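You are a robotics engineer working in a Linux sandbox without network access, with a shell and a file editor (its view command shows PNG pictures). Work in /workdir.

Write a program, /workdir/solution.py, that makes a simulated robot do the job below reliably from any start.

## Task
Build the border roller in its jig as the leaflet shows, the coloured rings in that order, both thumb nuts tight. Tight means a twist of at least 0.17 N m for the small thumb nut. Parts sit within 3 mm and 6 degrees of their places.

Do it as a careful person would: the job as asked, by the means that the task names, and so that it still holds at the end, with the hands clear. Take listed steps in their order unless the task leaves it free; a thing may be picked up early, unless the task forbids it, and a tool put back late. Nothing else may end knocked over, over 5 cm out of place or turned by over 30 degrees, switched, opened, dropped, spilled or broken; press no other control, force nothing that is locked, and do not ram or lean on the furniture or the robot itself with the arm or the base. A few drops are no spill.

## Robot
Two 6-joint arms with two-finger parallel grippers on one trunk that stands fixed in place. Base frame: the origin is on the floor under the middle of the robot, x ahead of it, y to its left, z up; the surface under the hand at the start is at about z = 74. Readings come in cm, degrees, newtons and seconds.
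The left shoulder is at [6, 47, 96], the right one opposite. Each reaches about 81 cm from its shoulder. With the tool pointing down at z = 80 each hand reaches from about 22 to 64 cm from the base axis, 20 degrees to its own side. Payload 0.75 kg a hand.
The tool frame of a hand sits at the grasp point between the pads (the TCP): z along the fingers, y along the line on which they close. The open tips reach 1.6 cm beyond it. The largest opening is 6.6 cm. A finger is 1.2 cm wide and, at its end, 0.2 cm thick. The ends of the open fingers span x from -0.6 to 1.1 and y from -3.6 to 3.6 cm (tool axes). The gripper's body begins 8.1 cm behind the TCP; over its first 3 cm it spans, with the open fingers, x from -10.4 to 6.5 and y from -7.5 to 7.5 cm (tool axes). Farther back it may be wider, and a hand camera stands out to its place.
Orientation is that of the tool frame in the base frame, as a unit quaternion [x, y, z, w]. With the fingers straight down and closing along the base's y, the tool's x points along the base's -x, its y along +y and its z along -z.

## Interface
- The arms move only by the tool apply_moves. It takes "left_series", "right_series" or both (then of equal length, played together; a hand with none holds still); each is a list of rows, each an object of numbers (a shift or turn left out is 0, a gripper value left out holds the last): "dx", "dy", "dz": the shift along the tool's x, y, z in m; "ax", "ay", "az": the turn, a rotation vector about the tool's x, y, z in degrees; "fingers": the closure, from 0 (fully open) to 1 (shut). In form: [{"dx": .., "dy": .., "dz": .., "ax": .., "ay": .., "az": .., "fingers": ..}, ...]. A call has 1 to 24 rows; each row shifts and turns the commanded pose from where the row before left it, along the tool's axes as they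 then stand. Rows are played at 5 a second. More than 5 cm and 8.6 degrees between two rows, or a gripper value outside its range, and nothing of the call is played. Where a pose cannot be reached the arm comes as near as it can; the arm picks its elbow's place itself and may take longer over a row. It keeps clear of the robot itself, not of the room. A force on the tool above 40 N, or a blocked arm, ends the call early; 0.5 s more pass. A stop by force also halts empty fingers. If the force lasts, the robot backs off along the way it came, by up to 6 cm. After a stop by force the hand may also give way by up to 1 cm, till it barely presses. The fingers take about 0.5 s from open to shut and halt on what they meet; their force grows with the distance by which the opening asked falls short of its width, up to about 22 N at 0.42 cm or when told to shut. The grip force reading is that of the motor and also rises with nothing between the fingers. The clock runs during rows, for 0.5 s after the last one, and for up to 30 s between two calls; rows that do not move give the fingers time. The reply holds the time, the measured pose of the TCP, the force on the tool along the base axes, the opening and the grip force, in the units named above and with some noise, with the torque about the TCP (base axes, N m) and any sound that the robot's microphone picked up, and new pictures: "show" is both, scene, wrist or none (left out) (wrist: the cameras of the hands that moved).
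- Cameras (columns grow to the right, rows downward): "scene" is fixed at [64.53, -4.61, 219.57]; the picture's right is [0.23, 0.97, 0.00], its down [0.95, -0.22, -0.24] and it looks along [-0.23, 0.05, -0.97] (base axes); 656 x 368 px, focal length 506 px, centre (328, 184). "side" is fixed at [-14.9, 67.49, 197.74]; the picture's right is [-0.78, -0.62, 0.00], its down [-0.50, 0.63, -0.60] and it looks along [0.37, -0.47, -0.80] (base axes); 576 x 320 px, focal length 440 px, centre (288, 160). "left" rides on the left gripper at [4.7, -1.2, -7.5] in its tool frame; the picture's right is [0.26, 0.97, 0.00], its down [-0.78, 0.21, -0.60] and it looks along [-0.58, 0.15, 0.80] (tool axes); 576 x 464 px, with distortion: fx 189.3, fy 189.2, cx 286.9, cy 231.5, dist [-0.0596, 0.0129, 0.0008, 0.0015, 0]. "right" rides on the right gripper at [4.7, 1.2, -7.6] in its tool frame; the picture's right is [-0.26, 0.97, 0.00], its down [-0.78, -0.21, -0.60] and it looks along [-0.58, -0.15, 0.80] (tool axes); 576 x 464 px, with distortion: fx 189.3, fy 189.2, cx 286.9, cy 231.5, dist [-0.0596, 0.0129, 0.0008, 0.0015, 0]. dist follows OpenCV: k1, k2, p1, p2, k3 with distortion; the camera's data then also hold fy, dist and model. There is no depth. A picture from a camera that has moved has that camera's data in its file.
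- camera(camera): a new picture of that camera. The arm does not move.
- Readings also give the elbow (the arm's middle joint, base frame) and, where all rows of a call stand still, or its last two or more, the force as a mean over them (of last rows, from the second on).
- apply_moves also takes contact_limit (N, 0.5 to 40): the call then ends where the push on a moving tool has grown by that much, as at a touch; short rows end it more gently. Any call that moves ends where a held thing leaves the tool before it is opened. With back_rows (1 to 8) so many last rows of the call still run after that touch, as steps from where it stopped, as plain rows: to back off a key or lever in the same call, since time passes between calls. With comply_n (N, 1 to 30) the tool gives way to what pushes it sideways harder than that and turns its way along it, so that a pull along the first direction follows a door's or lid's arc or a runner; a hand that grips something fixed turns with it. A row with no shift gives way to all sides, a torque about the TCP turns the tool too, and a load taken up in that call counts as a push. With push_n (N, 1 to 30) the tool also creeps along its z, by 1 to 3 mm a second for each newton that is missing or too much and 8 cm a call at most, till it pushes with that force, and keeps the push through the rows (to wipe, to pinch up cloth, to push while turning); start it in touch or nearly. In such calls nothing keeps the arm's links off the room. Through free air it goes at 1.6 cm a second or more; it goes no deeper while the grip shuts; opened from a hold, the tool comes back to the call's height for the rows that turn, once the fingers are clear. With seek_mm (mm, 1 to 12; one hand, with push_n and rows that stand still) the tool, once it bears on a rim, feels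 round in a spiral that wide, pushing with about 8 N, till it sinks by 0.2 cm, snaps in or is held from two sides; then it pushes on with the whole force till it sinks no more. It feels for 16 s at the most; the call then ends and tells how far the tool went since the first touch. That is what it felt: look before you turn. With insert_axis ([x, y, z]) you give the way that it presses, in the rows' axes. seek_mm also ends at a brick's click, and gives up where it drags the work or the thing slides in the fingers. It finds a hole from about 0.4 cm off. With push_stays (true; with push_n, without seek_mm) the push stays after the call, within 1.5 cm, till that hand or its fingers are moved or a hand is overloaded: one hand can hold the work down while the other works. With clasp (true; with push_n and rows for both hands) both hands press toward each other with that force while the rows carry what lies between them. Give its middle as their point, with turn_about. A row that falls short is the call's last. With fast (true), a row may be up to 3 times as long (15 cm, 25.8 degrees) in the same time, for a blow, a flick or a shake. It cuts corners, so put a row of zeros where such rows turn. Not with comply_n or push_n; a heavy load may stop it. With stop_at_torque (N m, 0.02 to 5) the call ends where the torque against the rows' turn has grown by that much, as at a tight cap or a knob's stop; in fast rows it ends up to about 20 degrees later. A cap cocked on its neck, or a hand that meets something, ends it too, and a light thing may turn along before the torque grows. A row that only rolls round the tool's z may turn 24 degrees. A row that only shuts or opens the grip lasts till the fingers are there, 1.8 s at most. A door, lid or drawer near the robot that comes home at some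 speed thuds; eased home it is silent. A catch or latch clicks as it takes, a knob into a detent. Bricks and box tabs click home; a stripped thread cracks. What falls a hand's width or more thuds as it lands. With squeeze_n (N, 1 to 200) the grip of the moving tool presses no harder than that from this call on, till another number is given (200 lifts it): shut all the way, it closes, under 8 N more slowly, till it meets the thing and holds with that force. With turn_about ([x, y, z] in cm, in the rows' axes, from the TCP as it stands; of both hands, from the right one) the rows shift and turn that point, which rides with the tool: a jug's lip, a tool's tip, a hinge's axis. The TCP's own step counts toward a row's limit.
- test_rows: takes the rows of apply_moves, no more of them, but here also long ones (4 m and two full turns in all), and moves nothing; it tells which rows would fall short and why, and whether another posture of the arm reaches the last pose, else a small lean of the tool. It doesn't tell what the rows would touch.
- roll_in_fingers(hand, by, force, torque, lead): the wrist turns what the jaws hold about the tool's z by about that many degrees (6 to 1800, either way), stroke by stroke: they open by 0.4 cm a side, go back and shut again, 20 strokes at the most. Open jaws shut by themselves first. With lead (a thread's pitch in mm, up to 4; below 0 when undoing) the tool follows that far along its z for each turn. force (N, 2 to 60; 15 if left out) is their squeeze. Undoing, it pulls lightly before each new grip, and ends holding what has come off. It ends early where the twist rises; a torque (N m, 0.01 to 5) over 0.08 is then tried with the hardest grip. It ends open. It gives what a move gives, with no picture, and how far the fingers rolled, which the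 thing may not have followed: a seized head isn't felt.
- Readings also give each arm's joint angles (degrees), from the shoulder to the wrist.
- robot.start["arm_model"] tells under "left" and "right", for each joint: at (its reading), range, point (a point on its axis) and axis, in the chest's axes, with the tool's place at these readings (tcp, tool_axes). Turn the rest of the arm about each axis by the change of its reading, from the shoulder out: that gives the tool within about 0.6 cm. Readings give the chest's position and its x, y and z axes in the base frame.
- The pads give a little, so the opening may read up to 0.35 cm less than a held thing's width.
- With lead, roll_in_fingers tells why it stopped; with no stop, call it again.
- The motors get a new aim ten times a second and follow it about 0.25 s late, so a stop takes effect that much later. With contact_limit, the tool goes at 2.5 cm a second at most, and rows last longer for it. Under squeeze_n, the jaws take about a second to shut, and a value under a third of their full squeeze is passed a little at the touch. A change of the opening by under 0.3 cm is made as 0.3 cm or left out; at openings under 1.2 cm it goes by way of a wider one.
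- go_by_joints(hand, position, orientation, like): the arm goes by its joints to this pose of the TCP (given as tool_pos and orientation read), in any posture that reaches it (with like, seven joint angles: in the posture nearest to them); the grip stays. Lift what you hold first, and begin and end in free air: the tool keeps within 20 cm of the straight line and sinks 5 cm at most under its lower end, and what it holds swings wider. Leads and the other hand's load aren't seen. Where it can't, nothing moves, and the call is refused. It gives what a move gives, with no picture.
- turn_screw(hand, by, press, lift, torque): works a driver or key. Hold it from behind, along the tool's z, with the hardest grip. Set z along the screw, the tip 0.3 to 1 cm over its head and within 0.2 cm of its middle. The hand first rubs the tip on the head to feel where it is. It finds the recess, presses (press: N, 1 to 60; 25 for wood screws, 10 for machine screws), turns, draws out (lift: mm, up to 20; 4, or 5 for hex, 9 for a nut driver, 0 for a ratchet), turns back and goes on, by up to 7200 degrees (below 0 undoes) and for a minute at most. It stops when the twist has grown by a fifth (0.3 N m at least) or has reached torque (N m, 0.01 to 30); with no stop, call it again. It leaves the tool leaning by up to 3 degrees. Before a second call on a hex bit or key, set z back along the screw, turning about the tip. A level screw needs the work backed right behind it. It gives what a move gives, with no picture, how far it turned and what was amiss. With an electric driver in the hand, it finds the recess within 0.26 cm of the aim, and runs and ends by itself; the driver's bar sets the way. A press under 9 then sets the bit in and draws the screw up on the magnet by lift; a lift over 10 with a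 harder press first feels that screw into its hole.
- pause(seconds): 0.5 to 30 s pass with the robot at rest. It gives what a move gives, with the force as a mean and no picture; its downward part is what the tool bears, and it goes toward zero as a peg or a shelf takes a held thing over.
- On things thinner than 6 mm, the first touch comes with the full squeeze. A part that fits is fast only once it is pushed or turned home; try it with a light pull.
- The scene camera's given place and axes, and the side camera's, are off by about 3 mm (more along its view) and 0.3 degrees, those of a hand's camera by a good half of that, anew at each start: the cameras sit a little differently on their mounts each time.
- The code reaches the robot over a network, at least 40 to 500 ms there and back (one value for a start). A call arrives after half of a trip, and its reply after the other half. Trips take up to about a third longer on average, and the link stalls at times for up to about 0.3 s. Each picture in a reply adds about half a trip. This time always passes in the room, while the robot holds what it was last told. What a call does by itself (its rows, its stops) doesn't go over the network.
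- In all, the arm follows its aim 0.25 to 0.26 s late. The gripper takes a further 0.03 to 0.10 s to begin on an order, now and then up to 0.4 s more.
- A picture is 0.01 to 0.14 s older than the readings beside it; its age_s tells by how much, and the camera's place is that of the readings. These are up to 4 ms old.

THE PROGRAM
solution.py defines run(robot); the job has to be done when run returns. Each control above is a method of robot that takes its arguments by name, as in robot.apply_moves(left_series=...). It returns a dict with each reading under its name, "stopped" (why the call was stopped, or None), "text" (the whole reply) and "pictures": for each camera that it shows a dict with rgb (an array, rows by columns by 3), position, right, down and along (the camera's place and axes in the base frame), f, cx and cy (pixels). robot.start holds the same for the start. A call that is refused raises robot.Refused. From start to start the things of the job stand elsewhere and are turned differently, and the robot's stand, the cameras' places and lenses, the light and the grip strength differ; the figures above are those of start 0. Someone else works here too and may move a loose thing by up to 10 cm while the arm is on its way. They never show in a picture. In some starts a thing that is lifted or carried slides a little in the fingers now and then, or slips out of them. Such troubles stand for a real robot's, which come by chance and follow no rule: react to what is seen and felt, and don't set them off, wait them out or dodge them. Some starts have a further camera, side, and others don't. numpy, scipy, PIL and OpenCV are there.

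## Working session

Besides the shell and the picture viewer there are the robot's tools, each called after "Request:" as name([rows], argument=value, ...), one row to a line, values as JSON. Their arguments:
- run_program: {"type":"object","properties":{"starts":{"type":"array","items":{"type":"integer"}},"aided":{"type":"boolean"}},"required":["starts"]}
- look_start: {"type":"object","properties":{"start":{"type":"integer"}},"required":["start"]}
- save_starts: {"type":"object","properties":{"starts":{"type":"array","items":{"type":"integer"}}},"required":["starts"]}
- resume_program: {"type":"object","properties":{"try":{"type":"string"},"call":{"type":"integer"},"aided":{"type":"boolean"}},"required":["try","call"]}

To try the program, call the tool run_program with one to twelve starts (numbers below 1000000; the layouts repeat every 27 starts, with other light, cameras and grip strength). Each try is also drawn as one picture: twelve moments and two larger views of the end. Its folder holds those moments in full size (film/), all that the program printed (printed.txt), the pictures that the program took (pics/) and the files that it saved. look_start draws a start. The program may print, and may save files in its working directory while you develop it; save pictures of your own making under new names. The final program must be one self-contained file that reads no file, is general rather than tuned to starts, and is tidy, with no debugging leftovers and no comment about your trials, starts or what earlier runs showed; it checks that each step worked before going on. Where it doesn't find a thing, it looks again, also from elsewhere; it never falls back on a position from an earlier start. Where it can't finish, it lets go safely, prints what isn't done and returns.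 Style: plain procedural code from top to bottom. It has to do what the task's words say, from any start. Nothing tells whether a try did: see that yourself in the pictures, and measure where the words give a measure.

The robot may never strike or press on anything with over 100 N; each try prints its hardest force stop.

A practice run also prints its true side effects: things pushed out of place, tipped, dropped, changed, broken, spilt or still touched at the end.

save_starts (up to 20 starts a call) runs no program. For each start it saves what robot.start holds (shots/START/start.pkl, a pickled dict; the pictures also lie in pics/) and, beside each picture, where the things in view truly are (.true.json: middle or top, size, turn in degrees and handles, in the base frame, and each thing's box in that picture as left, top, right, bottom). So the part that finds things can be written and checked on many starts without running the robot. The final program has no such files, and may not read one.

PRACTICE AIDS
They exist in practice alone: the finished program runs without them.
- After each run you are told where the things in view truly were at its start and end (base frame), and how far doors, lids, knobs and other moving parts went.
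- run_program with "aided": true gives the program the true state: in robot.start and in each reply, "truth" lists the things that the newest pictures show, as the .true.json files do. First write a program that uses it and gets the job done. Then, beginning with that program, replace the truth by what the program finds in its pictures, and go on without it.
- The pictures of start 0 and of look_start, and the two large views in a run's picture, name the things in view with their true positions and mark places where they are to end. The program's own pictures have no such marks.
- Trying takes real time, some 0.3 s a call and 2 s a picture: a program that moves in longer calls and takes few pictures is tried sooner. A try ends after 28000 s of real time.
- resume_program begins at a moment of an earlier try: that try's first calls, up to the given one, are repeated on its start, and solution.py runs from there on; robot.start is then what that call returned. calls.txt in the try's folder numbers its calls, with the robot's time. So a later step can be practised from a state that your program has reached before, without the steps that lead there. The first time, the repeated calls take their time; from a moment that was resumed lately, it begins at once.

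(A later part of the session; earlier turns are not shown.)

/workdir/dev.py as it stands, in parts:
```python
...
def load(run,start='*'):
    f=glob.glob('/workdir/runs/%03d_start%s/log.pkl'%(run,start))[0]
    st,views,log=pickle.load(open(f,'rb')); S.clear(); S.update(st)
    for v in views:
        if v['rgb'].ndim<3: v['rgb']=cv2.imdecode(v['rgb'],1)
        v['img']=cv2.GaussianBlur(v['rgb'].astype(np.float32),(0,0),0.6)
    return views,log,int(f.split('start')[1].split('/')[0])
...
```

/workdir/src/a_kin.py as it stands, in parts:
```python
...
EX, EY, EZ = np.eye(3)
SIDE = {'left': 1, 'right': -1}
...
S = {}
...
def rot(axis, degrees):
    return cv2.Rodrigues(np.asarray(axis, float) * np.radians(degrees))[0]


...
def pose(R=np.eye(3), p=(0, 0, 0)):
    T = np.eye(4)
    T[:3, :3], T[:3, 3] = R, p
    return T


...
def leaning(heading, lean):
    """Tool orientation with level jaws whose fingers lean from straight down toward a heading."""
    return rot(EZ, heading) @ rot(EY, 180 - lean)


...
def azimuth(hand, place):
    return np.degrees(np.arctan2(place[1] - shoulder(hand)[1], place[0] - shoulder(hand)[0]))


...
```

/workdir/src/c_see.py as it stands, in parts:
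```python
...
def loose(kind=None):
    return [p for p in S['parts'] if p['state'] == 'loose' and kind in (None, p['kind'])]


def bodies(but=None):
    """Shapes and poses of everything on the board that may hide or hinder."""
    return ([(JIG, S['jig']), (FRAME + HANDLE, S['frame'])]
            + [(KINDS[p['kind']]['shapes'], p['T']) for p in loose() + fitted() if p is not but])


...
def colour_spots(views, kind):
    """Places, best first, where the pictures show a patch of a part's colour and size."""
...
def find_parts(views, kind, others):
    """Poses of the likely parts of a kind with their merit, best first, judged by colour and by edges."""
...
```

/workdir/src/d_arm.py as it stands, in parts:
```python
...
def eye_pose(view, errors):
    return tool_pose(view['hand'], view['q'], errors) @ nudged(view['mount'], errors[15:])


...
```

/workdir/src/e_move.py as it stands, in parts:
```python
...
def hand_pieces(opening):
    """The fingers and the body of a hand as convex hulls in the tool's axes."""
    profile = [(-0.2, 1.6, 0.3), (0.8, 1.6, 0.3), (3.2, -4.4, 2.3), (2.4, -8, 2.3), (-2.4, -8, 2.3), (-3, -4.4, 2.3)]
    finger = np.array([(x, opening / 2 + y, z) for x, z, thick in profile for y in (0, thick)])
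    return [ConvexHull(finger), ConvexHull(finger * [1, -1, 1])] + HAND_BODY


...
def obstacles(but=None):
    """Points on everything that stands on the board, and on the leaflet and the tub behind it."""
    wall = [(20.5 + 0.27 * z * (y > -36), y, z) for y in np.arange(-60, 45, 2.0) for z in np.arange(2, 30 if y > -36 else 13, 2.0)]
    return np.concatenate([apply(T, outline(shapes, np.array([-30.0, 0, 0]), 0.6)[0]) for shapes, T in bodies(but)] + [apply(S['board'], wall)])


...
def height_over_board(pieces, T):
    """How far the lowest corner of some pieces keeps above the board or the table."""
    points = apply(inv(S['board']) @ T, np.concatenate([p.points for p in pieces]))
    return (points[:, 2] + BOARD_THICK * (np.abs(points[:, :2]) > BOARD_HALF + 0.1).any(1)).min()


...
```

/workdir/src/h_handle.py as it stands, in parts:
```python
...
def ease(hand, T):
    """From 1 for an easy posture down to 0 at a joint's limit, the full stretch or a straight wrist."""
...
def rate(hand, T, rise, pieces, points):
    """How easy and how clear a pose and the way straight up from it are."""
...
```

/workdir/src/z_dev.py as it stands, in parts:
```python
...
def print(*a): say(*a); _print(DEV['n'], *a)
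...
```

```bash
cd /workdir && cat src/f_survey.py src/c_see.py
```

```text
# ---------------------------------------------------------------- looking round

# Places over the board (x, y toward the hand's own side) from which a hand looks, with its heading and lean.
LOOKOUTS = [(-12, 30, -15, 0), (-1, 28, -40, 25), (-2, 21, -80, 10), (-13, 14, -10, 0), (-4, 10, -15, 25), (-9, 3, -65, 15), (0, 6, -50, 30)]
MORE_LOOKOUTS = [(-8, 34, 10, 10), (-14, 22, -45, 5), (-6, 16, -100, 15), (4, 34, -10, 20), (3, 18, -20, 30), (-18, 6, -30, 0)]


def park(hand):
    """Takes a hand to its own side, where it hides nothing and is not in the other's way."""
    T = pose(leaning(-15 * SIDE[hand], 10), (33, 52 * SIDE[hand], 101))
    if 'frame' in S:
        travel(hand, T)
    else:
        follow(hand, arc(hand, S[hand]['q'], joints_for(hand, T)))


def use(hand):
    """Sends the other hand out of the way before this one works."""
    other = 'left' if hand == 'right' else 'right'
    if abs(tool_pose(other)[1, 3]) < 45:
        park(other)


def scene_view():
    picture = S['robot'].camera(camera='scene')['pictures']['scene']
    return make_view(picture, camera_pose(picture))


def lookout(hand, x, y, heading, lean):
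    """A pose high over a place of the board, leaning as much more as the reach needs."""
    side = SIDE[hand]
    for more in range(0, 45, 5):
        T = S['board'] @ pose(leaning(heading * side, lean + more), (x, y * side, 21.5))
        q = joints_for(hand, T)
        if q is not None and q[2] > 40:
            return T
    return None


def look_round(hand, places):
    use(hand)
    poses = [lookout(hand, *place) for place in places]
    return [travel(hand, T, FULL_OPENING, show=True) for T in poses if T is not None]


def learn_arm(hand):
    """Pictures of the board from several postures, with the arm's errors fitted to the board's outline in them."""
    views = look_round(hand, LOOKOUTS)
    for _ in range(2):
        if calibrate(hand, views, [], (30, 20, 10, 5, 3))[1] > 0.7:
            return views
        views += look_round(hand, MORE_LOOKOUTS)
        S[hand]['errors'] = np.zeros(len(ERROR_SPREAD))
    raise Trouble('the %s hand does not make out the board' % hand)


def list_parts(views):
    """Adds the parts that are not known yet, the surest first, and tells whether all are known now."""
    for kind, info in KINDS.items():
        missing = info['count'] - sum(p['kind'] == kind for p in S['parts'])
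        for T, merit in find_parts(views, kind, bodies()) if missing else []:
            free = all(np.linalg.norm(p['T'][:2, 3] - T[:2, 3]) > 2 for p in loose())
            if missing and merit > 0.22 and free:
                S['parts'].append({'kind': kind, 'T': T, 'state': 'loose'})
                missing -= 1
    return len(S['parts']) == sum(info['count'] for info in KINDS.values())


def search(place):
    """Looks round a place, and then over the whole table, till all parts are known again."""
    hand = 'left' if place[1] > S['board'][1, 3] + 2 else 'right'
    side, views = SIDE[hand], []
    x, y, _ = apply(inv(S['board']), place)
    for heading in azimuth(hand, place) + np.array([0, -50, 50]):
        views += look_round(hand, [(x - 10 * np.cos(np.radians(heading)), side * (y - 10 * np.sin(np.radians(heading))), side * heading, 0)])
        if views and list_parts(views):
            return
    for places in (LOOKOUTS, MORE_LOOKOUTS):
        for hand in sorted(SIDE, key=lambda h: -SIDE[h] * side):
            views += look_round(hand, places)
            if list_parts(views):
                return


def survey():
    """Finds the board, the errors of both arms and the parts."""
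    for hand in SIDE:
        take_aim(hand)
        park(hand)
    for _ in range(3):
        S['board'] = find_board(scene_view(), 74.0)
        if S['board'] is not None:
            break
    else:
        raise Trouble('the board is not to be seen')
    S.update(jig=S['board'], frame=S['board'] @ FRAME_IN_JIG @ pose(rot(EX, 1.4), 0.14 * EZ))
    views = {hand: learn_arm(hand) for hand in ('right', 'left')}
    list_parts(views['left'] + views['right'])
    for hand in ('right', 'left'):
        things = [(BOARD, S['board'], [1e-3] * 6), (JIG, S['board'], [1e-3] * 6), (FRAME, S['frame'], [0.1, 0.1, 0.1, 1, 1, 1])]
        things += [(KINDS[p['kind']]['shapes'], p['T'], [0.2, 0.2, 0.03, 0.2, 0.2, 3]) for p in S['parts']]
        poses = calibrate(hand, views[hand], things, (3, 2))[0]
        S['frame'] = poses[2]
        for part, T in zip(S['parts'], poses[3:]):
            part['T'] = T

# ---------------------------------------------------------------- the things of the job

def wheel(radius, height, tone, count):
    shapes = [cylinder(radius, (0, height)), box((-1.03, 1.03), (-1.03, 1.03), (0, height), hole=True)]
    return {'shapes': shapes, 'radius': radius, 'height': height, 'hole': 1.3, 'width': 2 * radius, 'period': 90, 'tone': tone, 'count': count}


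def collar(radius, height, bore, tone):
    shapes = [cylinder(radius, (0, height)), cylinder(bore, (0, height), hole=True)]
    return {'shapes': shapes, 'radius': radius, 'height': height, 'hole': bore, 'width': 2 * radius, 'period': 0, 'tone': tone, 'count': 2}


# A tone is the darkest and the brightest level, red over green, blue over green and the spread of these two,
# all as logarithms and measured against the wood of the board.
STEEL = (-0.7, 0.8, -0.12, 0.22, 0.10)
KINDS = {
    'bush': collar(1.1, 0.8, 0.525, (0.05, 1.5, -0.14, 0.23, 0.11)),
    'black ring': wheel(2.65, 0.8, (-2.2, -0.6, -0.12, 0.23, 0.12), 2),
    'red ring': wheel(2.6, 1.0, (-2.5, 0.0, 0.80, 0.10, 0.28), 2),
    'yellow ring': wheel(2.6, 1.0, (-0.9, 0.8, 0.04, -0.75, 0.22), 2),
    'green ring': wheel(2.6, 1.6, (-2.0, 0.2, -0.58, -0.25, 0.20), 1),
    'core': {'shapes': [cylinder(2.2, (0, 0.5)), box((-1, 1), (-1, 1), (0.5, 8.5)), cylinder(0.525, (0, 8.5), hole=True)],
             'radius': 2.2, 'height': 0.5, 'hole': 0.0, 'width': 2.0, 'period': 90, 'tone': STEEL, 'count': 1},
    'end disc': wheel(2.2, 0.8, STEEL, 1),
    'side plate': {'shapes': [box((-1.5, 1.5), (-3.8, 3.8), (0, 0.6))] + [cylinder(0.355, (0, 0.6), (0, y), hole=True) for y in (-2.37, 2.37)],
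                   'radius': 1.7, 'height': 0.6, 'hole': 0.0, 'width': 3.0, 'period': 180, 'tone': (-1.8, 0.2, -0.55, 0.60, 0.17), 'count': 1},
    'nut': dict(collar(1.18, 1.4, 0.31, (-1.2, 1.0, 0.06, -0.50, 0.18)),
                shapes=[cylinder(1.18, (0.4, 1.4)), cylinder(0.6, (0, 0.4)), cylinder(0.31, (0, 1.4), hole=True)]),
}
# The board and its jig, from the middle of the board's top; the frame, from the foot of its axle.
BOARD_HALF = np.array([16.0, 40.0])
BOARD_THICK = 0.9
BOARD = [box((-16, 16), (-40, 40), (-BOARD_THICK, 0))]
JIG = [box((-0.07, 1.96), (-3.6, 0.57), (0, 3.17)), box((5.04, 7.07), (-3.6, 0.57), (0, 3.17)),
       box((1.96, 5.04), (-3.6, -1.9), (0, 3.17)), box((1.32, 5.68), (5.78, 6.78), (0, 0.52))]
FRAME_IN_JIG = pose(p=(3.5, 4.2, 0.0))
PLATE_REST = 0.8
BASE = 0.58
SHOULDER = 10.8
THREAD_TOP = 13.1
STUD = (0, -4.75)
FRAME = [box((-1.49, 1.49), (-5.99, -3.52), (0, SHOULDER)), box((-1.49, 1.49), (-3.52, 1.5), (0, BASE)), cylinder(0.495, (BASE, SHOULDER)),
         cylinder(0.28, (SHOULDER, THREAD_TOP)), cylinder(0.28, (SHOULDER, THREAD_TOP), STUD)]
HANDLE = [box((-x, x), (-17, -6), (5.9 - z, 5.9 + z)) for x, z in ((1.15, 0.5), (0.5, 1.15))]


def resting(kind, xy, yaw, tipped=False):
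    """Pose of a part that lies at a place: on the board, on the table, or tipped over the board's edge."""
    local = apply(inv(S['board']), [xy[0], xy[1], 0])[:2]
    k = int(np.argmax(np.abs(local) - BOARD_HALF))
    beyond, radius = abs(local[k]) - BOARD_HALF[k], KINDS[kind]['radius']
    R, z = rot(EZ, yaw), S['board'][2, 3] - BOARD_THICK * (beyond > 0)
    if tipped:
        slope = min(BOARD_THICK / (radius + max(beyond, 0.15)), 0.8)
        R = rot(np.cross(EZ, S['board'][:3, k] * np.sign(local[k])), np.degrees(np.arcsin(slope))) @ R
        z = S['board'][2, 3] - BOARD_THICK + radius * slope
    return pose(R, (xy[0], xy[1], z))


def overhang(xy):
    return np.max(np.abs(apply(inv(S['board']), [xy[0], xy[1], 0])[:2]) - BOARD_HALF)


def fitted(kind=None):
    return [p for p in S['parts'] if p['state'] == 'fitted' and kind in (None, p['kind'])]


def loose(kind=None):
    return [p for p in S['parts'] if p['state'] == 'loose' and kind in (None, p['kind'])]


def bodies(but=None):
    """Shapes and poses of everything on the board that may hide or hinder."""
    return ([(JIG, S['jig']), (FRAME + HANDLE, S['frame'])]
            + [(KINDS[p['kind']]['shapes'], p['T']) for p in loose() + fitted() if p is not but])


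# ---------------------------------------------------------------- fitting shapes to pictures

def nudged(T, step):
    return pose(rot(step[3:], 1) @ T[:3, :3], T[:3, 3] + step[:3])


def between(A, B):
    return np.r_[B[:3, 3] - A[:3, 3], rotvec(B[:3, :3] @ A[:3, :3].T)]


def slopes(view, points, uv, normals, centre):
    """Pixels by which edge points move along their normals as their body shifts and turns about a centre."""
    slope = np.stack([((project(view, points + 0.01 * e) - uv) * normals).sum(1) / 0.01 for e in np.eye(3)], 1)
    return np.c_[slope, np.radians(np.cross(points - centre, slope))]


def edges_of(view, shapes, T, others):
    back = inv(view['T'])
    near = [(s, back @ at) for s, at in others if s is not shapes]
    points, uv, normals = visible_edges(view, shapes, back @ T, near)
    return apply(T, points), uv, normals


def edge_misfits(view, shapes, T, others, reach):
    points, uv, normals = edges_of(view, shapes, T, others)
    if len(uv) < 4:
        return np.zeros((0, 6)), np.zeros(0), np.zeros(0)
    return (slopes(view, points, uv, normals, T[:3, 3]),) + find_edges(view, uv, normals, reach)


def robust_step(J, offset, weight, gone, spread, reach):
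    """The step that best closes the offsets, with outliers played down and a pull back to the first guess."""
    step = np.zeros(J.shape[1])
    for scale in (1.0, 0.6, 0.4, 0.25, 0.25, 0.25):
        w = 2 * weight / (1 + ((offset - J @ step) / (scale * reach)) ** 2)
        step = np.linalg.solve(J.T * w @ J + np.diag(1 / spread ** 2), J.T @ (w * offset) - gone / spread ** 2)
    return step


def fit(views, shapes, T, spread, others=(), reaches=(4, 3, 2, 2), guess=None):
    """Pose of a body fitted to its edges, and the share of those edges that were found."""
    guess, match = T if guess is None else guess, 0.0
    for reach in reaches:
        J, offset, weight = map(np.concatenate, zip(*[edge_misfits(view, shapes, T, others, reach) for view in views]))
        step = robust_step(J, offset, weight, between(guess, T), np.array(spread, float), reach)
        T = nudged(T, step)
        match = (weight * np.exp(-0.5 * ((offset - J @ step) / 0.6) ** 2)).sum() / (len(weight) + 8)
    return T, match


def shift_scores(view, shapes, T, steps, others):
    """How many of a body's edge points each of many small steps lays on edges of a picture, and out of how many."""
    points, uv, normals = edges_of(view, shapes, T, others)
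    if not len(uv):
        return np.zeros(len(steps)), 0
    moves = steps @ slopes(view, points, uv, normals, T[:3, 3]).T
    offsets, strength = contrast_profiles(view, uv, normals, int(np.clip(np.abs(moves).max(), 4, 25)) + 1)
    merit = strength / (strength + 12)
    merit = merit - merit.mean(1, keepdims=True)
    at = np.clip(np.rint((moves - offsets[0]) * 2).astype(int), 0, len(offsets) - 1)
    return merit[np.arange(len(uv)), at].sum(1), len(uv)


def best_shift(views, shapes, starts, steps, others=()):
    """The pose, out of some starts and many small steps from each, that lays a body best on the pictures' edges."""
    best = (-1.0, None)
    for T in starts:
        total, count = map(sum, zip(*[shift_scores(view, shapes, T, steps, others) for view in views]))
        best = max(best, (total.max() / (count + 8), nudged(T, steps[np.argmax(total)])), key=lambda b: b[0])
    return best[1]


def shifts(reach, step, heights=(0,)):
    span = np.arange(-reach, reach + step / 2, step)
    return np.array([(x, y, z, 0, 0, 0) for x in span for y in span for z in heights], float)


def fit_loose(views, kind, xy, others, reach=0.6):
    """Pose of a loose part that lies near a place, however it is turned, and how well it matches."""
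    info, beyond, fits = KINDS[kind], overhang(xy), []
    for tipped in [False] + [True] * bool(-0.6 < beyond < info['radius']):
        starts = [resting(kind, xy, yaw, tipped) for yaw in np.arange(0, max(info['period'], 1), 10)]
        heights = (0, PLATE_REST) if kind == 'side plate' else (0, BOARD_THICK * np.sign(beyond)) if abs(beyond) < 0.6 and not tipped else (0,)
        T = best_shift(views, info['shapes'], starts, shifts(reach, 0.1, heights), others)
        tilt = 4.0 if tipped else 0.3
        fits.append(fit(views, info['shapes'], T, (0.5, 0.5, 0.15, tilt, tilt, 10), others, (3, 2, 2)))
    return max(fits, key=lambda f: f[1])


# ---------------------------------------------------------------- finding things by their colour

def sample(view, points):
    """Logarithms of the colours at points, and which of the points the camera sees past its fingers."""
    c = apply(inv(view['T']), points.reshape(-1, 3))
    seen = in_picture(view, c, 1)
    seen[seen] = ~behind_fingers(view, c[seen])
    uv = to_pixels(view, c).reshape(points.shape[:2] + (2,)).astype(np.float32)
    return np.log(cv2.remap(view['img'], uv[..., 0], uv[..., 1], cv2.INTER_LINEAR) + 3), seen.reshape(points.shape[:2])


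def lattice(T, half, step):
    x, y = np.meshgrid(np.arange(-half[0], half[0] + 1e-6, step), np.arange(-half[1], half[1] + 1e-6, step), indexing='ij')
    return apply(T, np.stack([x, y, 0 * x], -1))


def wood_colour(view):
    colour, seen = sample(view, lattice(S['board'], BOARD_HALF - 2, 1.0))
    colour = colour[seen] if seen.any() else colour.reshape(-1, 3)
    return np.median(colour[colour[:, 0] >= np.percentile(colour[:, 0], 40)], 0)


def likeness(colour, tone):
    dark, bright, red, blue, spread = tone
    level = colour[..., 1]
    hue = ((colour[..., 0] - level - red) ** 2 + (colour[..., 2] - level - blue) ** 2) / spread ** 2
    return np.exp(-0.5 * (hue + ((level - np.clip(level, dark, bright)) / 0.15) ** 2))


def find_board(view, table):
    """Pose of the board: the rectangle of its size that is warmest in colour against its surroundings."""
    step, band = 0.4, 4
    inner = np.ones(np.rint(2 * BOARD_HALF / step).astype(int), np.float32)
    inner[band:-band, band:-band] = 0
    pattern = np.pad(inner, band, constant_values=-inner.sum() / (2 * band * (sum(inner.shape) + 2 * band)))
    best = (0, None)
    for yaw in np.arange(-30, 30.1, 0.5):
        points = lattice(pose(rot(EZ, yaw), (46, 0, table + BOARD_THICK)), (40, 70), step)
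        colour, seen = sample(view, points)
        warmth = seen * np.clip((np.exp(colour[..., 0]) - np.exp(colour[..., 2])) / 45, 0, 1)
        score = cv2.matchTemplate(warmth.astype(np.float32), pattern, cv2.TM_CCORR) / inner.sum()
        i, j = np.unravel_index(np.argmax(score), score.shape)
        if score[i, j] > best[0]:
            best = (score[i, j], pose(rot(EZ, yaw), (points[i, j] + points[i + len(pattern) - 1, j + pattern.shape[1] - 1]) / 2))
    return best[1] if best[0] > 0.25 else None


def colour_spots(views, kind):
    """Places, best first, where the pictures show a patch of a part's colour and size."""
    info, step = KINDS[kind], 0.25
    points = lattice(S['board'], BOARD_HALF + 13, step)
    off_board = (np.abs(apply(inv(S['board']), points)[..., :2]) > BOARD_HALF + 0.5).any(-1)
    points[..., 2] += 0.8 * info['height'] + PLATE_REST * (kind == 'side plate') - BOARD_THICK * off_board
    r = np.linalg.norm(lattice(np.eye(4), (5.5, 5.5), step), axis=-1)
    gap = 4.0 if kind == 'side plate' else info['radius'] + 0.45
    inside = ((r > info['hole']) & (r < info['radius'] - 0.1)).astype(np.float32)
    around = ((r > gap) & (r < gap + 0.9)).astype(np.float32)
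    total, count = 0, 1e-3
    for view in views:
        colour, seen = sample(view, points)
        eye = view['T'][:3, 3]
        stack = [cylinder(2.7, (0, max(p['seat'][2, 3] for p in fitted()) + 1))] if fitted('core') else []
        seen[seen] = ~blocked(FRAME + HANDLE + stack, apply(inv(S['frame']), points[seen]), apply(inv(S['frame']), eye), 0.25)
        like, seen = (likeness(colour - wood_colour(view), info['tone']) * seen).astype(np.float32), seen.astype(np.float32)
        means = [cv2.filter2D(like, -1, k) / (cv2.filter2D(seen, -1, k) + 1) for k in (inside, around)]
        ray = eye - points
        sharpness = np.minimum(view['K'][0, 0] * ray[..., 2] / (ray ** 2).sum(-1) / 5, 1.5) * unit(ray)[..., 2]
        weight = sharpness ** 2 * np.clip(cv2.filter2D(seen, -1, inside / inside.sum()) * 2 - 1, 0, 1)
        total, count = total + weight * (means[0] - means[1]), count + weight
    score, spots = total / (count + 0.05), []
    score[(np.abs(apply(inv(S['frame']), points)[..., :2] - (0, -2.2)) < (2.5, 5)).all(-1)] = 0
    while len(spots) < 7 and score.max() > 0.1:
        at = points.reshape(-1, 3)[np.argmax(score)]
        spots.append((at[:2], score.max()))
        score[np.linalg.norm(points - at, axis=-1) < gap + 1] = 0
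    return spots


def find_parts(views, kind, others):
    """Poses of the likely parts of a kind with their merit, best first, judged by colour and by edges."""
    found = []
    for xy, colour in colour_spots(views, kind):
        at = np.r_[xy, S['board'][2, 3]]
        close = [v for v in views if sample(v, at[None, None])[1][0, 0]]
        close = sorted(close, key=lambda v: np.linalg.norm(v['T'][:3, 3] - at) / v['K'][0, 0])[:3]
        if close:
            T, match = fit_loose(close, kind, xy, others, 1.5 if kind in ('core', 'side plate') else 0.6)
            found.append((T, np.sqrt(colour) * match))
    return sorted(found, key=lambda f: -f[1])
```

```bash
cd /workdir && cat src/b_edge.py && cat > t33.py <<'EOF'
exec(open('dev.py').read())
V,log,s=load(27,sys.argv[1])
V=[v for v in V if v['n']<=20]
st=pickle.load(open('runs/027_start%s/cp_20.pkl'%sys.argv[1],'rb')); S.clear(); S.update(st)
for p in S['parts']: print(p['kind'],p['T'][:3,3])
for v in V: v['T']=eye_pose(v,S[v['hand']]['errors'])
parts=S['parts']; S['parts']=[]
for k in ('core','end disc'):
    print(k,[(xy,round(float(c),2)) for xy,c in colour_spots(V,k)])
    for T,m in find_parts(V,k,bodies()): print('  ',T[:3,3],m)
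EOF
python t33.py 8
```

```text
# ---------------------------------------------------------------- cameras

def camera_pose(picture):
    return squared(pose(np.stack([picture['right'], picture['down'], picture['along']], 1), picture['position']))


def to_pixels(view, c):
    """Pixels of points given in the camera's axes."""
    z = np.maximum(c[..., 2], 0.05)
    x, y = c[..., 0] / z, c[..., 1] / z
    k1, k2, p1, p2, k3 = view['dist']
    r = np.minimum(x * x + y * y, 9.0)
    g = 1 + r * (k1 + r * (k2 + r * k3))
    x, y = x * g + 2 * p1 * x * y + p2 * (r + 2 * x * x), y * g + p1 * (r + 2 * y * y) + 2 * p2 * x * y
    return np.stack([x * view['K'][0, 0] + view['K'][0, 2], y * view['K'][1, 1] + view['K'][1, 2]], -1)


def project(view, points):
    return to_pixels(view, apply(inv(view['T']), points))


def in_picture(view, c, margin=4):
    uv = to_pixels(view, c)
    h, w = view['rgb'].shape[:2]
    inside = (uv[..., 0] > margin) & (uv[..., 0] < w - 1 - margin) & (uv[..., 1] > margin) & (uv[..., 1] < h - 1 - margin)
    return inside & (c[..., 2] > 1) & (np.hypot(c[..., 0], c[..., 1]) < 2.2 * c[..., 2])


def make_view(picture, T):
    K = np.array([[picture['f'], 0, picture['cx']], [0, picture.get('fy', picture['f']), picture['cy']], [0, 0, 1.0]])
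    rgb = np.asarray(picture['rgb'])[..., :3]
    return {'rgb': rgb, 'img': cv2.GaussianBlur(rgb.astype(np.float32), (0, 0), 0.6), 'K': K, 'T': T,
            'dist': np.array(picture.get('dist', np.zeros(5)), float), 'fingers': []}


# ---------------------------------------------------------------- shapes and their edges

def box(x, y, z, hole=False):
    """An upright box from its ranges in x, y and z."""
    r = np.array([x, y, z], float)
    return {'round': False, 'hole': hole, 'centre': r.mean(1), 'half': (r[:, 1] - r[:, 0]) / 2}


def cylinder(radius, z, at=(0, 0), hole=False):
    return {'round': True, 'hole': hole, 'centre': np.array([at[0], at[1], (z[0] + z[1]) / 2]),
            'half': np.array([radius, radius, (z[1] - z[0]) / 2])}


def crossing(shape, start, way, grow):
    """From where to where the lines start + t * way run inside a shape that is grown by a margin."""
    o, half = start - shape['centre'], shape['half'] + grow
    way = np.where(np.abs(way) < 1e-9, 1e-9, way)
    a, b = (-half - o) / way, (half - o) / way
    t0, t1 = np.minimum(a, b), np.maximum(a, b)
    if not shape['round']:
        return t0.max(1), t1.min(1)
    A, B = (way[:, :2] ** 2).sum(1), (o[:, :2] * way[:, :2]).sum(1)
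    disc = B * B - A * ((o[:, :2] ** 2).sum(1) - half[0] ** 2)
    root = np.sqrt(np.maximum(disc, 0))
    return np.maximum((-B - root) / A, t0[:, 2]), np.where(disc > 0, np.minimum((-B + root) / A, t1[:, 2]), -1e9)


def blocked(shapes, points, eye, grow):
    """Which lines of sight from points to the eye a body hides; all in the body's axes."""
    way = eye - points
    holes = [crossing(s, points, way, 0.02) for s in shapes if s['hole']] if grow < 0 else []
    hidden = np.zeros(len(points), bool)
    for shape in shapes:
        if not shape['hole']:
            t0, t1 = crossing(shape, points, way, grow)
            t0, t1 = np.maximum(t0, 0), np.minimum(t1, 1)
            hit = t1 > t0
            for h0, h1 in holes:
                hit &= ~((h0 <= t0) & (h1 >= t1))
            hidden |= hit
    return hidden


def behind_fingers(view, c):
    """Which points, given in the camera's axes, the fingers of its hand hide."""
    hidden = np.zeros(len(c), bool)
    for planes in view['fingers']:
        slope = c @ planes[:, :3].T
        t = -planes[:, 3] / np.where(np.abs(slope) < 1e-9, 1e-9, slope)
        hidden |= np.where(slope < 0, t, 0).max(1) < np.where(slope > 0, t, 1).min(1).clip(max=1)
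    return hidden


def outline(shapes, eye, spacing):
    """Points and directions along all edges of a body as an eye would meet them."""
    points, ways = [], []

    def line(a, b):
        length = np.linalg.norm(b - a)
        end = min(0.3, 0.8 * spacing / length)
        t = np.linspace(end, 1 - end, int(np.clip(length / spacing, 1, 60)))
        points.append(a + t[:, None] * (b - a))
        ways.append(np.tile((b - a) / length, (len(t), 1)))
    for shape in shapes:
        c, h = shape['centre'], shape['half']
        if shape['round']:
            a = np.linspace(0, 2 * np.pi, int(np.clip(2 * np.pi * h[0] / spacing, 10, 90)), endpoint=False)
            for z in (-h[2], h[2]):
                points.append(c + np.c_[h[0] * np.cos(a), h[0] * np.sin(a), np.full(len(a), z)])
                ways.append(np.c_[-np.sin(a), np.cos(a), 0 * a])
            d = (eye - c)[:2]
            if not shape['hole'] and np.linalg.norm(d) > 1.05 * h[0]:
                for a in np.arctan2(d[1], d[0]) + np.array([-1, 1]) * np.arccos(h[0] / np.linalg.norm(d)):
                    rim = c + h[0] * np.array([np.cos(a), np.sin(a), 0])
                    line(rim - h[2] * EZ, rim + h[2] * EZ)
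        else:
            for k in range(3):
                for a, b in ((1, 1), (1, -1), (-1, 1), (-1, -1)):
                    middle = c + np.roll([0, a, b], k) * h
                    line(middle - h * np.eye(3)[k], middle + h * np.eye(3)[k])
    return np.concatenate(points), np.concatenate(ways)


def visible_edges(view, shapes, Z, others=(), pixels=3.0):
    """Edge points of a body at the pose Z in the camera's axes that the camera sees: points, pixels, normals."""
    eye = inv(Z)[:3, 3]
    nearest = min(np.linalg.norm(eye - s['centre']) for s in shapes)
    points, ways = outline(shapes, eye, pixels * nearest / view['K'][0, 0])
    c = apply(Z, points)
    seen = in_picture(view, c) & ~blocked(shapes, points, eye, -0.015) & ~behind_fingers(view, c)
    for other, at in others:
        back = inv(at)
        seen &= ~blocked(other, apply(back, c), back[:3, 3], -0.015)
    points, ways, c = points[seen], ways[seen], c[seen]
    uv = to_pixels(view, c)
    along = unit(to_pixels(view, c + 0.01 * ways @ Z[:3, :3].T) - uv)
    return points, uv, along[:, ::-1] * [1, -1]


def contrast_profiles(view, uv, normals, reach):
    """Strength of the colour step across each edge point, at offsets of half a pixel."""
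    offsets = np.arange(-reach - 1, reach + 1.01, 0.5)
    along = normals[:, ::-1] * [1, -1]
    colour = 0
    for t in (-1, 0, 1):
        at = (uv[:, None] + offsets[None, :, None] * normals[:, None] + t * along[:, None]).astype(np.float32)
        colour = colour + cv2.remap(view['img'], at[..., 0], at[..., 1], cv2.INTER_CUBIC, borderMode=cv2.BORDER_REPLICATE) / 3
    step = colour[:, 2:] - colour[:, :-2]
    grey = step.mean(-1, keepdims=True)
    return offsets[1:-1], np.linalg.norm(grey + 2 * (step - grey), axis=-1)


def find_edges(view, uv, normals, reach):
    """Offset of the likeliest edge along each normal, and how far it can be trusted."""
    offsets, strength = contrast_profiles(view, uv, normals, reach)
    peak = (strength[:, 1:-1] >= strength[:, :-2]) & (strength[:, 1:-1] > strength[:, 2:])
    merit = np.sqrt(strength[:, 1:-1]) * np.exp(-0.5 * (offsets[1:-1] / (0.7 * reach)) ** 2) * peak
    i, k = np.argmax(merit, 1) + 1, np.arange(len(uv))
    a, b, c = strength[k, i - 1], strength[k, i], strength[k, i + 1]
    offset = offsets[i] + 0.5 * np.clip(0.5 * (a - c) / np.minimum(a - 2 * b + c, -1e-6), -1, 1)
    gap = uv[None] - uv[:, None]
    across = np.abs(np.einsum('ijk,ik->ij', gap, normals))
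    beside = np.abs(np.einsum('ijk,ik->ij', gap, normals[:, ::-1] * [1, -1]))
    crowded = ((across > 0.7) & (across < 2.8) & (beside < 2.0) & (np.abs(normals @ normals.T) > 0.8)).any(1)
    return offset, peak.any(1) * b ** 2 / (b ** 2 + 25) * np.where(crowded, 0.08, 1.0)

bush [ 43.69 -20.33  74.96]
bush [28.93 -6.45 74.1 ]
black ring [47.41 32.26 75.08]
black ring [ 35.37 -19.66  74.96]
red ring [ 57.41 -13.77  74.91]
red ring [44.64 11.71 75.06]
yellow ring [61.04 20.41 75.04]
yellow ring [40.26 24.76 75.1 ]
green ring [ 33.36 -38.97  75.05]
core [ 41.72 -32.04  75.05]
end disc [61.11  7.71 74.7 ]
side plate [ 55.73 -27.36  75.64]
nut [ 43.9  -13.17  74.89]
nut [33.36 -0.73 74.97]
core [(array([ 41.7 , -32.05]), 0.63), (array([60.95,  7.7 ]), 0.44), (array([27.95, -5.8 ]), 0.33), (array([ 36.95, -43.55]), 0.31), (array([63.7, 15.7]), 0.28), (array([ 43.95, -20.3 ]), 0.28), (array([ 27.95, -25.55]), 0.27)]
   [ 41.72 -32.03  75.12] 0.32339093965801996
   [61.13  7.71 74.94] 0.2746666813964513
   [ 29.12 -24.21  74.13] 0.08375122844062963
   [ 36.41 -43.03  74.01] 0.06098230594626278
   [27.67 -4.91 74.08] 0.05946341574718116
   [ 44.75 -19.34  74.91] 0.058372952602258416
   [64.65 15.5  73.97] 0.0513958036404633
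end disc [(array([ 41.7 , -32.05]), 0.83), (array([60.7,  7.7]), 0.42), (array([27.95, -5.8 ]), 0.32), (array([63.45, 15.7 ]), 0.26), (array([ 27.95, -25.55]), 0.26), (array([63.45, 25.2 ]), 0.26), (array([27.7 ,  5.95]), 0.25)]
   [ 41.69 -32.03  74.93] 0.6397822261470186
   [61.07  7.7  74.74] 0.2667190854062989
   [62.78 24.98 74.59] 0.09247283163945097
   [63.05 16.19 74.59] 0.08496994702633626
   [28.04 -5.31 74.08] 0.06662139720351411
   [ 28.04 -24.93  74.15] 0.058136902268556265
   [27.97  5.37 74.2 ] 0.04162007531575095
```

```bash
cd /workdir && for s in 9 10 20 24; do echo == $s; grep -n -v -E "held|work|peck|hook|seek|axle" runs/027_start$s/dev.txt | cut -c1-150 | tail -n +8; done
```

```text
== 9
18:  58  143  plan core 0.87 left [54.6  14.73 74.91]
19:  59  148      again 0.68 [ 0.03 -0.04  0.02 -0.27 -0.01  1.76]
20:  61  152      again 0.53 [-0.03  0.24  0.06 -0.35 -0.07  2.73]
22:  69  162  took 1.92 32.70 [-0.03 -0.    0.04 -0.58 -2.69  0.16]
36: 102  230 CP fit the black ring real 446
37: 102  230  move nut 0.00 None [58.14 -1.24 74.94]
38: 102  230  move nut 0.00 None [58.14 -1.24 74.94]
39: 102  230  drag nut 0.76 right [58.14 -1.24 74.94] [ 3.25 -5.63  0.  ] lean 40 roll 10
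40: 105  260      again 0.69 [ 0.18  0.2  -0.01 -0.04 -0.01  0.  ]
41: 107  263      again 0.67 [ 0.01 -0.04  0.08  0.04  0.01 -0.  ]
42: 114  274      again 0.34 [-0.6   0.07 -0.35 -3.24 40.25 -1.19]
43: 114  274 CP fit the black ring real 508
44: 115  275  move nut 0.00 None [60.98 -6.64 74.65]
45: 115  275  move nut 0.00 None [60.98 -6.64 74.65]
46: 115  275  drag nut 0.94 right [60.98 -6.64 74.65] [ 0.52 -1.93  0.  ] lean 28 roll 0
47: 116  292 Setback: the nut has moved
48: 116  292 CP fit the black ring real 534
49: 117  294  move nut 0.02 right [62.9  -5.97 73.88]
50: 117  294  move nut 0.02 right [62.9  -5.97 73.88]
51: 117  294  drag nut 0.83 right [62.9  -5.97 73.88] [ 1.04 -3.86  0.  ] lean 36 roll 0
52: 118  304 Setback: the nut is not where it was
53: 118  304 CP fit the black ring real 550
54: 120  309  list 1 True 14
55: 120  309  plan black ring 0.82 left [48.09 36.66 75.02]
56: 123  325      again 0.55 [-0.05  0.23 -0.05 -0.16  0.01  0.18]
57: 125  328      again 0.61 [-0.02 -0.02  0.03 -0.19  0.05  0.09]
59: 132  337  took 5.12 32.10 [-0.03  0.1   0.18 -0.1   0.15 -0.79]
71: 159  401 CP fit the red ring real 705
== 10
15:  43  129  plan core 0.85 left [52.73 14.91 74.82]
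16:  45  136      again 0.69 [ 0.03  0.02  0.17 -0.07  0.42  1.06]
17:  47  140      again 0.42 [-0.02  0.01 -0.02  0.34  0.03 -1.05]
19:  53  147  took 1.91 32.70 [-0.04  0.06  0.03  0.37 -0.28  0.22]
26:  67  176 CP fit the black ring real 358
27:  67  176  move nut 0.00 None [56.53  2.73 75.04]
28:  67  176  move nut 0.07 left [56.53  2.73 75.04]
29:  67  176  drag nut 0.75 left [56.53  2.73 75.04] [0.  6.5 0. ] lean 52 roll -60
30:  68  199      again 0.70 [ 0.11 -0.01 -0.17  0.06 -0.02 -0.  ]
31:  70  202      again 0.69 [ 0.01  0.03  0.03 -0.01 -0.    0.  ]
32:  76  211 Setback: the nut is not where it was
33:  76  211 CP fit the black ring real 410
34:  78  217  list 1 True 14
35:  78  217  move nut 0.19 left [56.76  4.24 74.89]
36:  79  228 Setback: the nut is not where it was
37:  79  228 CP fit the black ring real 433
38:  81  239  list 1 True 14
39:  81  239  move nut 0.33 left [56.72  4.46 74.91]
40:  83  255 Setback: the nut is not where it was
41:  83  255 CP fit the black ring real 462
42:  85  265  list 1 True 14
43:  85  265  move nut 0.21 left [56.73  4.29 74.9 ]
44:  87  281 Setback: the nut is not where it was
45:  87  281 CP fit the black ring real 491
46:  89  292  list 1 True 14
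47:  89  292  plan black ring 0.82 left [45.46 37.04 75.04]
48:  91  302      again 0.59 [0.03 0.2  0.07 0.39 0.   0.76]
49:  93  305      again 0.64 [ 0.02 -0.11 -0.12  0.26  0.03  0.32]
51: 100  315  took 5.13 32.70 [-0.12  0.11  0.13  0.76 -0.3   0.11]
57: 110  341 CP fit the red ring real 572
== 20
15:  51  141  plan core 0.89 left [57.47 13.51 74.86]
16:  52  146      again 0.46 [ 0.02  0.01  0.04  0.27  0.09 -0.17]
17:  54  150      again 0.45 [-0.04  0.04  0.05 -0.02  0.05  0.62]
19:  58  156  took 1.91 25.80 [-0.02  0.06  0.18  0.17 -0.72  0.23]
26:  72  183 CP fit the black ring real 348
27:  72  183  move black ring 0.00 None [59.75  0.24 74.98]
28:  72  183  move black ring 0.00 None [59.75  0.24 74.98]
29:  72  183  drag black ring 0.41 left [59.75  0.24 74.98] [0. 9. 0.] lean 48 roll -40
30:  73  198      again 0.61 [-0.09  0.08  0.01  0.24  0.43  0.14]
31:  75  202      again 0.56 [-0.   -0.01 -0.    0.07 -0.25 -0.6 ]
32:  80  211 Setback: the black ring has moved
33:  80  211 CP fit the black ring real 397
34:  81  213  plan black ring 0.95 left [59.68  7.39 74.97]
35:  82  220      again 0.49 [ 0.   -0.03  0.02 -0.24 -0.1  -0.13]
36:  84  224      again 0.56 [ 0.   -0.01 -0.04  0.06  0.13 -0.43]
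38:  91  234  took 5.15 25.80 [ 0.14  0.02  0.06  0.01  0.11 -0.07]
51: 111  295 CP fit the red ring real 569
== 24
24:  64  165  plan core 0.90 left [54.25 12.5  74.91]
25:  65  169 Setback: the core is not where it was
26:  65  169 CP fit the core real 359
27:  66  173  list 1 True 14
28:  66  173  plan core 0.80 left [56.04  5.07 74.92]
29:  67  178      again 0.68 [ 0.07  0.12 -0.    0.09 -0.1   1.96]
30:  69  181      again 0.39 [-0.01 -0.08 -0.08 -0.32  0.08 -0.56]
32:  77  191  took 1.91 32.90 [ 0.04  0.02 -0.13 -0.4  -0.3   0.12]
42: 103  230 CP fit the black ring real 440
43: 103  230  move bush 0.00 None [58.85 -0.92 74.88]
44: 103  230  move bush 0.00 None [58.85 -0.92 74.88]
45: 103  230  drag bush 0.30 left [58.85 -0.92 74.88] [2.33 8.69 0.  ] lean 48 roll -40
46: 104  247      again 0.75 [-0.03  0.08  0.08 -0.03 -0.07  0.  ]
47: 106  250      again 0.72 [ 0.05 -0.01 -0.03 -0.01 -0.02 -0.  ]
48: 113  261      again 0.71 [-0.3  -0.32  0.05  0.02  0.03  0.  ]
49: 113  261 CP fit the black ring real 487
50: 114  262  plan black ring 0.83 left [45.72 27.57 75.07]
51: 116  274      again 0.54 [-0.02  0.03 -0.1  -0.33  0.15 -0.11]
52: 118  277      again 0.61 [0.01 0.01 0.01 0.05 0.   0.07]
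54: 126  288  took 5.09 32.50 [ 0.04  0.12  0.08  0.14  0.23 -0.28]
63: 145  329 CP fit the red ring real 594
```

View /workdir/runs/027_start10/film.png

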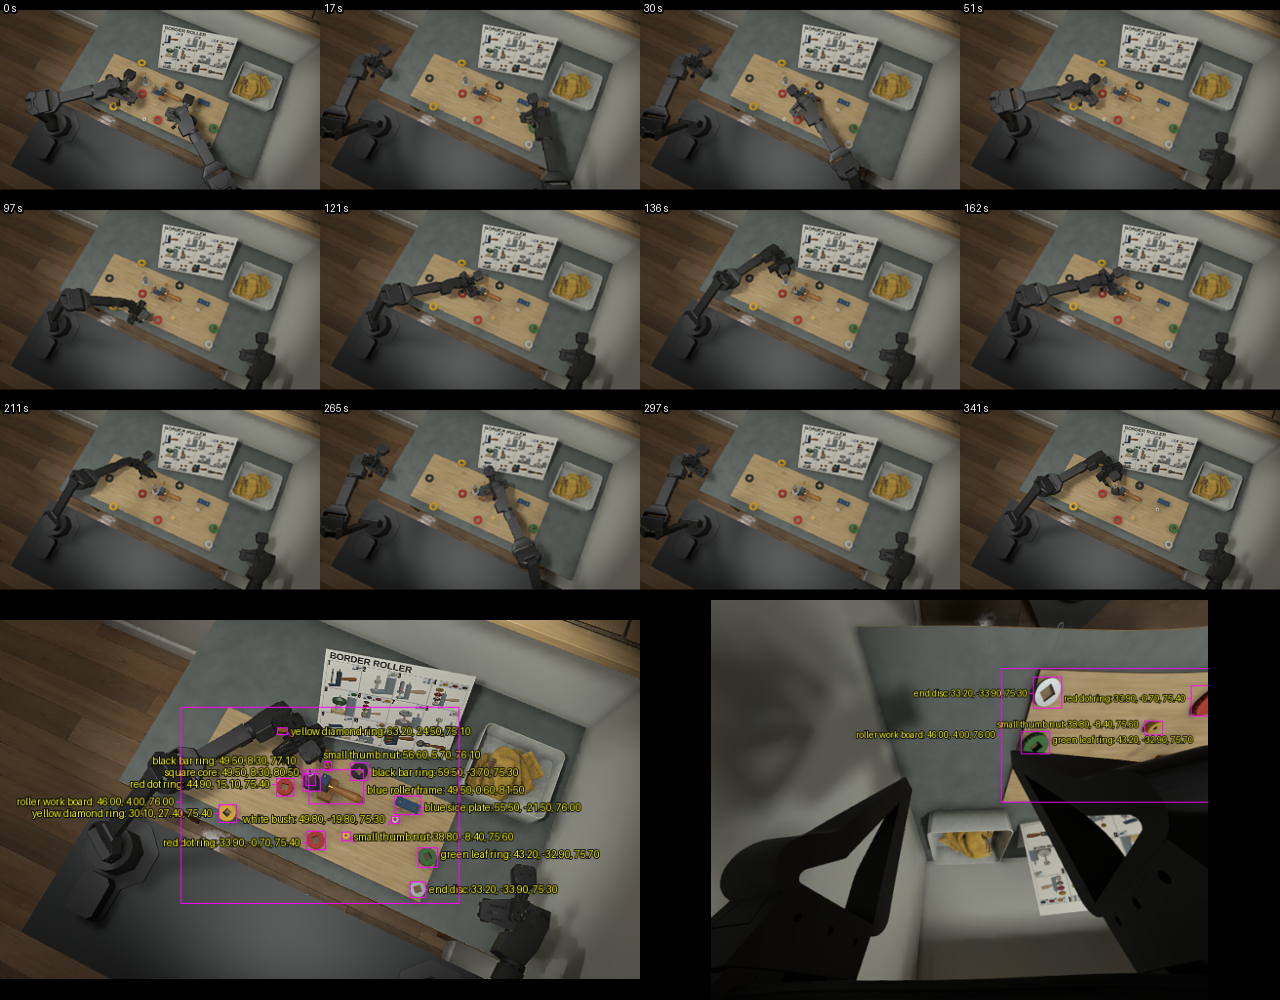

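```bash
cd /workdir && cat t14.py pl.sh; cat > t34.py <<'EOF'
exec(open('dev.py').read())
s,n=sys.argv[1],sys.argv[2]
st=pickle.load(open('runs/027_start%s/cp_%s.pkl'%(s,n),'rb')); S.clear(); S.update(st)
part=max([p for p in loose(sys.argv[3])],key=lambda p:p['T'][0,3]); print(part['T'][:3,3])
points=obstacles(part)
for opening in (3.1,):
  pieces=hand_pieces(opening)
  for roll in (0,-10,10,-20,20,-30,30):
    for tip in (0.45,0.8):
      res=[]
      for hand in SIDE:
        for d in range(-60,61,4):
          for lean in range(10,66,5):
            R=leaning(azimuth(hand,part['T'][:3,3])+d,lean)@rot(EZ,roll)
            pad=np.array([0.35+0.3*min(lean/25,1),0,1.6]); lowest=(R@([0.8,0,1.6]-pad))[2]
            T=pose(R,part['T'][:3,3]+(tip-lowest)*EZ-R@pad)
            e=ease(hand,T)
            if e>0: res.append((rate(hand,T,3,pieces,points),hand,d,lean,e,height_over_board(pieces,T),np.degrees(np.arcsin(R[2,1]))))
      print(opening,roll,tip,[round(float(x),2) if not isinstance(x,str) else x for x in max(res)])
EOF
python t34.py 9 102 nut; python t34.py 10 67 nut
```

```text
exec(open('dev.py').read())
# offline planning check on all layouts using the truth
def setup(s):
    tr=truth(s); b=[t for t in tr if 'board' in t['name']][0]['centre']
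    S.clear(); S.update(board=pose(p=[b[0],b[1],74.9]),parts=[]); S['frame']=S['board']@FRAME_IN_JIG; S['jig']=S['board']
    for h in SIDE: S[h]={'errors':np.zeros(21),'part':None}
    for t in tr:
        k=[k for k in KINDS if all(w in t['name'] for w in k.split())]
        if not k: continue
        k=k[0]; T=resting(k,t['centre'][:2],t['yaw']+90*(k=='side plate'),t['tilt']>3)
        if k=='side plate': T[2,3]+=PLATE_REST
        S['parts'].append(dict(kind=k,T=T,state='loose'))
def relocate(part):
    m1,hand,G=plan_moving(part,obstacles(part)); txt=''
    if m1<0.4:
        t0=time.time(); m,h,T,way=plan_drag(part)
        txt='[pinch%.2f drag %s%.2f'%(m1,(h or '-')[0],m)
        if m>m1:
            part['T']=shifted(part['T'],way); txt+=' lean%.0f roll%.0f way %.0f %.0f %.0fs]'%(np.degrees(np.arccos(-T[2,2])),np.degrees(np.arctan2(T[2,1],-T[2,0])),*way[:2],time.time()-t0)
            m1,hand,G=plan_moving(part,obstacles(part))
    if hand is None: raise Trouble(txt+' out of reach')
    part['T']=free_spot(hand,part,G)
    return txt+'%s%.1f>'%(hand[0],m1)
if __name__=='__main__':
 for s in map(int,sys.argv[1:]):
    setup(s); o=[]; t0=time.time()
    for i,k in enumerate(ORDER):
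        if i==2:
            for p in loose():
                if np.linalg.norm((p['T']-S['frame'])[:2,3])<20 and plan_moving(p,np.r_[obstacles(p),roller_points()])[0]<0.5:
                    try: o.append('early '+p['kind']+' '+relocate(p))
                    except Trouble as t: o.append('**early %s %s'%(p['kind'],t))
        parts=loose(k)
        if not parts: o.append(k+' none'); continue
        m,part,hand,G=plan_fitting(parts); txt=''
        try:
          if m<0.55:
            txt='(%.1f)'%m
            part=max(parts,key=lambda p:plan_moving(p,obstacles(p))[0]); txt+=relocate(part)
            m,p2,hand,G=plan_fitting([part])
            if p2 is None: raise Trouble('second')
          T=best_turn(hand,part,G)[1]; hd=heading_of(T@G)-azimuth(hand,T[:3,3])
          o.append('%s %s%s%.1f/%.0f'%(k[:3],txt,hand[0].upper(),m,np.degrees(np.arccos(-G[2,2]))))
        except Trouble as t:
          part=parts[0]; o.append('**%s %s %s'%(k,t,part['T'][:3,3])); T=S['frame']@next_seat(k)
        part.update(seat=inv(S['frame'])@T,T=T,state='fitted')
        if k=='nut': o.append('stroke %d'%max(np.subtract(*stroke_ends(h,part)) for h in SIDE))
    print(s,S['board'][:2,3],int(time.time()-t0),'s',', '.join(o),flush=True)
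#!/bin/sh
cd /workdir; python t14.py 0 2 4 6 8 10 12 14 16 18 20 22 24 26 > /tmp/a.txt 2>&1 & python t14.py 1 3 5 7 9 11 13 15 17 19 21 23 25 > /tmp/b.txt 2>&1; wait
cat /tmp/a.txt /tmp/b.txt | sort -n | python -c "
import sys,re
for l in sys.stdin:
    p=l.strip().split(', '); print(p[0].split(' s ')[0], [x for x in p if '**' in x or 'early' in x or re.search(r'[LRlr]-?0\.[0-5]',x) or (x.startswith('stroke') and int(x[7:])<110)], sum('>' in x for x in p))"
[58.14 -1.24 74.94]
3.1 0 0.45 [0.39, 'right', 24.0, 35.0, 0.77, 0.49, 0.0]
3.1 0 0.8 [0.8, 'right', 24.0, 35.0, 0.84, 0.84, 0.0]
3.1 -10 0.45 [0.33, 'right', 16.0, 30.0, 0.37, 0.33, -4.98]
3.1 -10 0.8 [0.37, 'right', 16.0, 30.0, 0.45, 0.68, -4.98]
3.1 10 0.45 [0.48, 'right', 32.0, 40.0, 0.65, 0.29, 6.41]
3.1 10 0.8 [0.73, 'right', 32.0, 40.0, 0.73, 0.64, 6.41]
3.1 -20 0.45 [-0.12, 'right', 8.0, 30.0, 0.66, 0.18, -9.85]
3.1 -20 0.8 [0.24, 'right', 12.0, 30.0, 0.63, 0.53, -9.85]
3.1 20 0.45 [0.56, 'right', 36.0, 45.0, 0.56, 0.04, 14.0]
3.1 20 0.8 [0.64, 'right', 36.0, 45.0, 0.64, 0.39, 14.0]
3.1 -30 0.45 [-0.36, 'right', 4.0, 30.0, 0.73, 0.03, -14.48]
3.1 -30 0.8 [-0.02, 'right', 8.0, 30.0, 0.76, 0.38, -14.48]
3.1 30 0.45 [-0.83, 'right', 20.0, 30.0, 0.09, 0.03, 14.48]
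3.1 30 0.8 [0.39, 'right', 36.0, 55.0, 0.79, 0.08, 24.18]
[56.53  2.73 75.04]
3.1 0 0.45 [0.67, 'left', -44.0, 60.0, 0.67, 0.03, 0.0]
3.1 0 0.8 [0.74, 'left', -44.0, 60.0, 0.74, 0.38, 0.0]
3.1 -10 0.45 [0.22, 'left', -48.0, 55.0, 0.33, 0.32, -8.18]
3.1 -10 0.8 [0.23, 'left', -48.0, 60.0, 0.23, 0.06, -8.65]
3.1 10 0.45 [0.76, 'left', -44.0, 55.0, 0.8, 0.32, 8.18]
3.1 10 0.8 [0.8, 'left', -44.0, 55.0, 0.8, 0.67, 8.18]
3.1 -20 0.45 [0.21, 'left', -48.0, 55.0, 0.29, 0.07, -16.27]
3.1 -20 0.8 [0.34, 'left', -48.0, 55.0, 0.38, 0.42, -16.27]
3.1 20 0.45 [0.64, 'left', -44.0, 55.0, 0.79, 0.07, 16.27]
3.1 20 0.8 [0.64, 'left', -48.0, 50.0, 0.64, 0.45, 15.19]
3.1 -30 0.45 [-0.2, 'left', -40.0, 30.0, 0.23, 0.12, -14.48]
3.1 -30 0.8 [0.34, 'left', -48.0, 55.0, 0.34, 0.18, -24.18]
3.1 30 0.45 [0.15, 'left', -48.0, 35.0, 0.15, 0.06, 16.67]
3.1 30 0.8 [0.63, 'left', -48.0, 50.0, 0.67, 0.23, 22.52]
```

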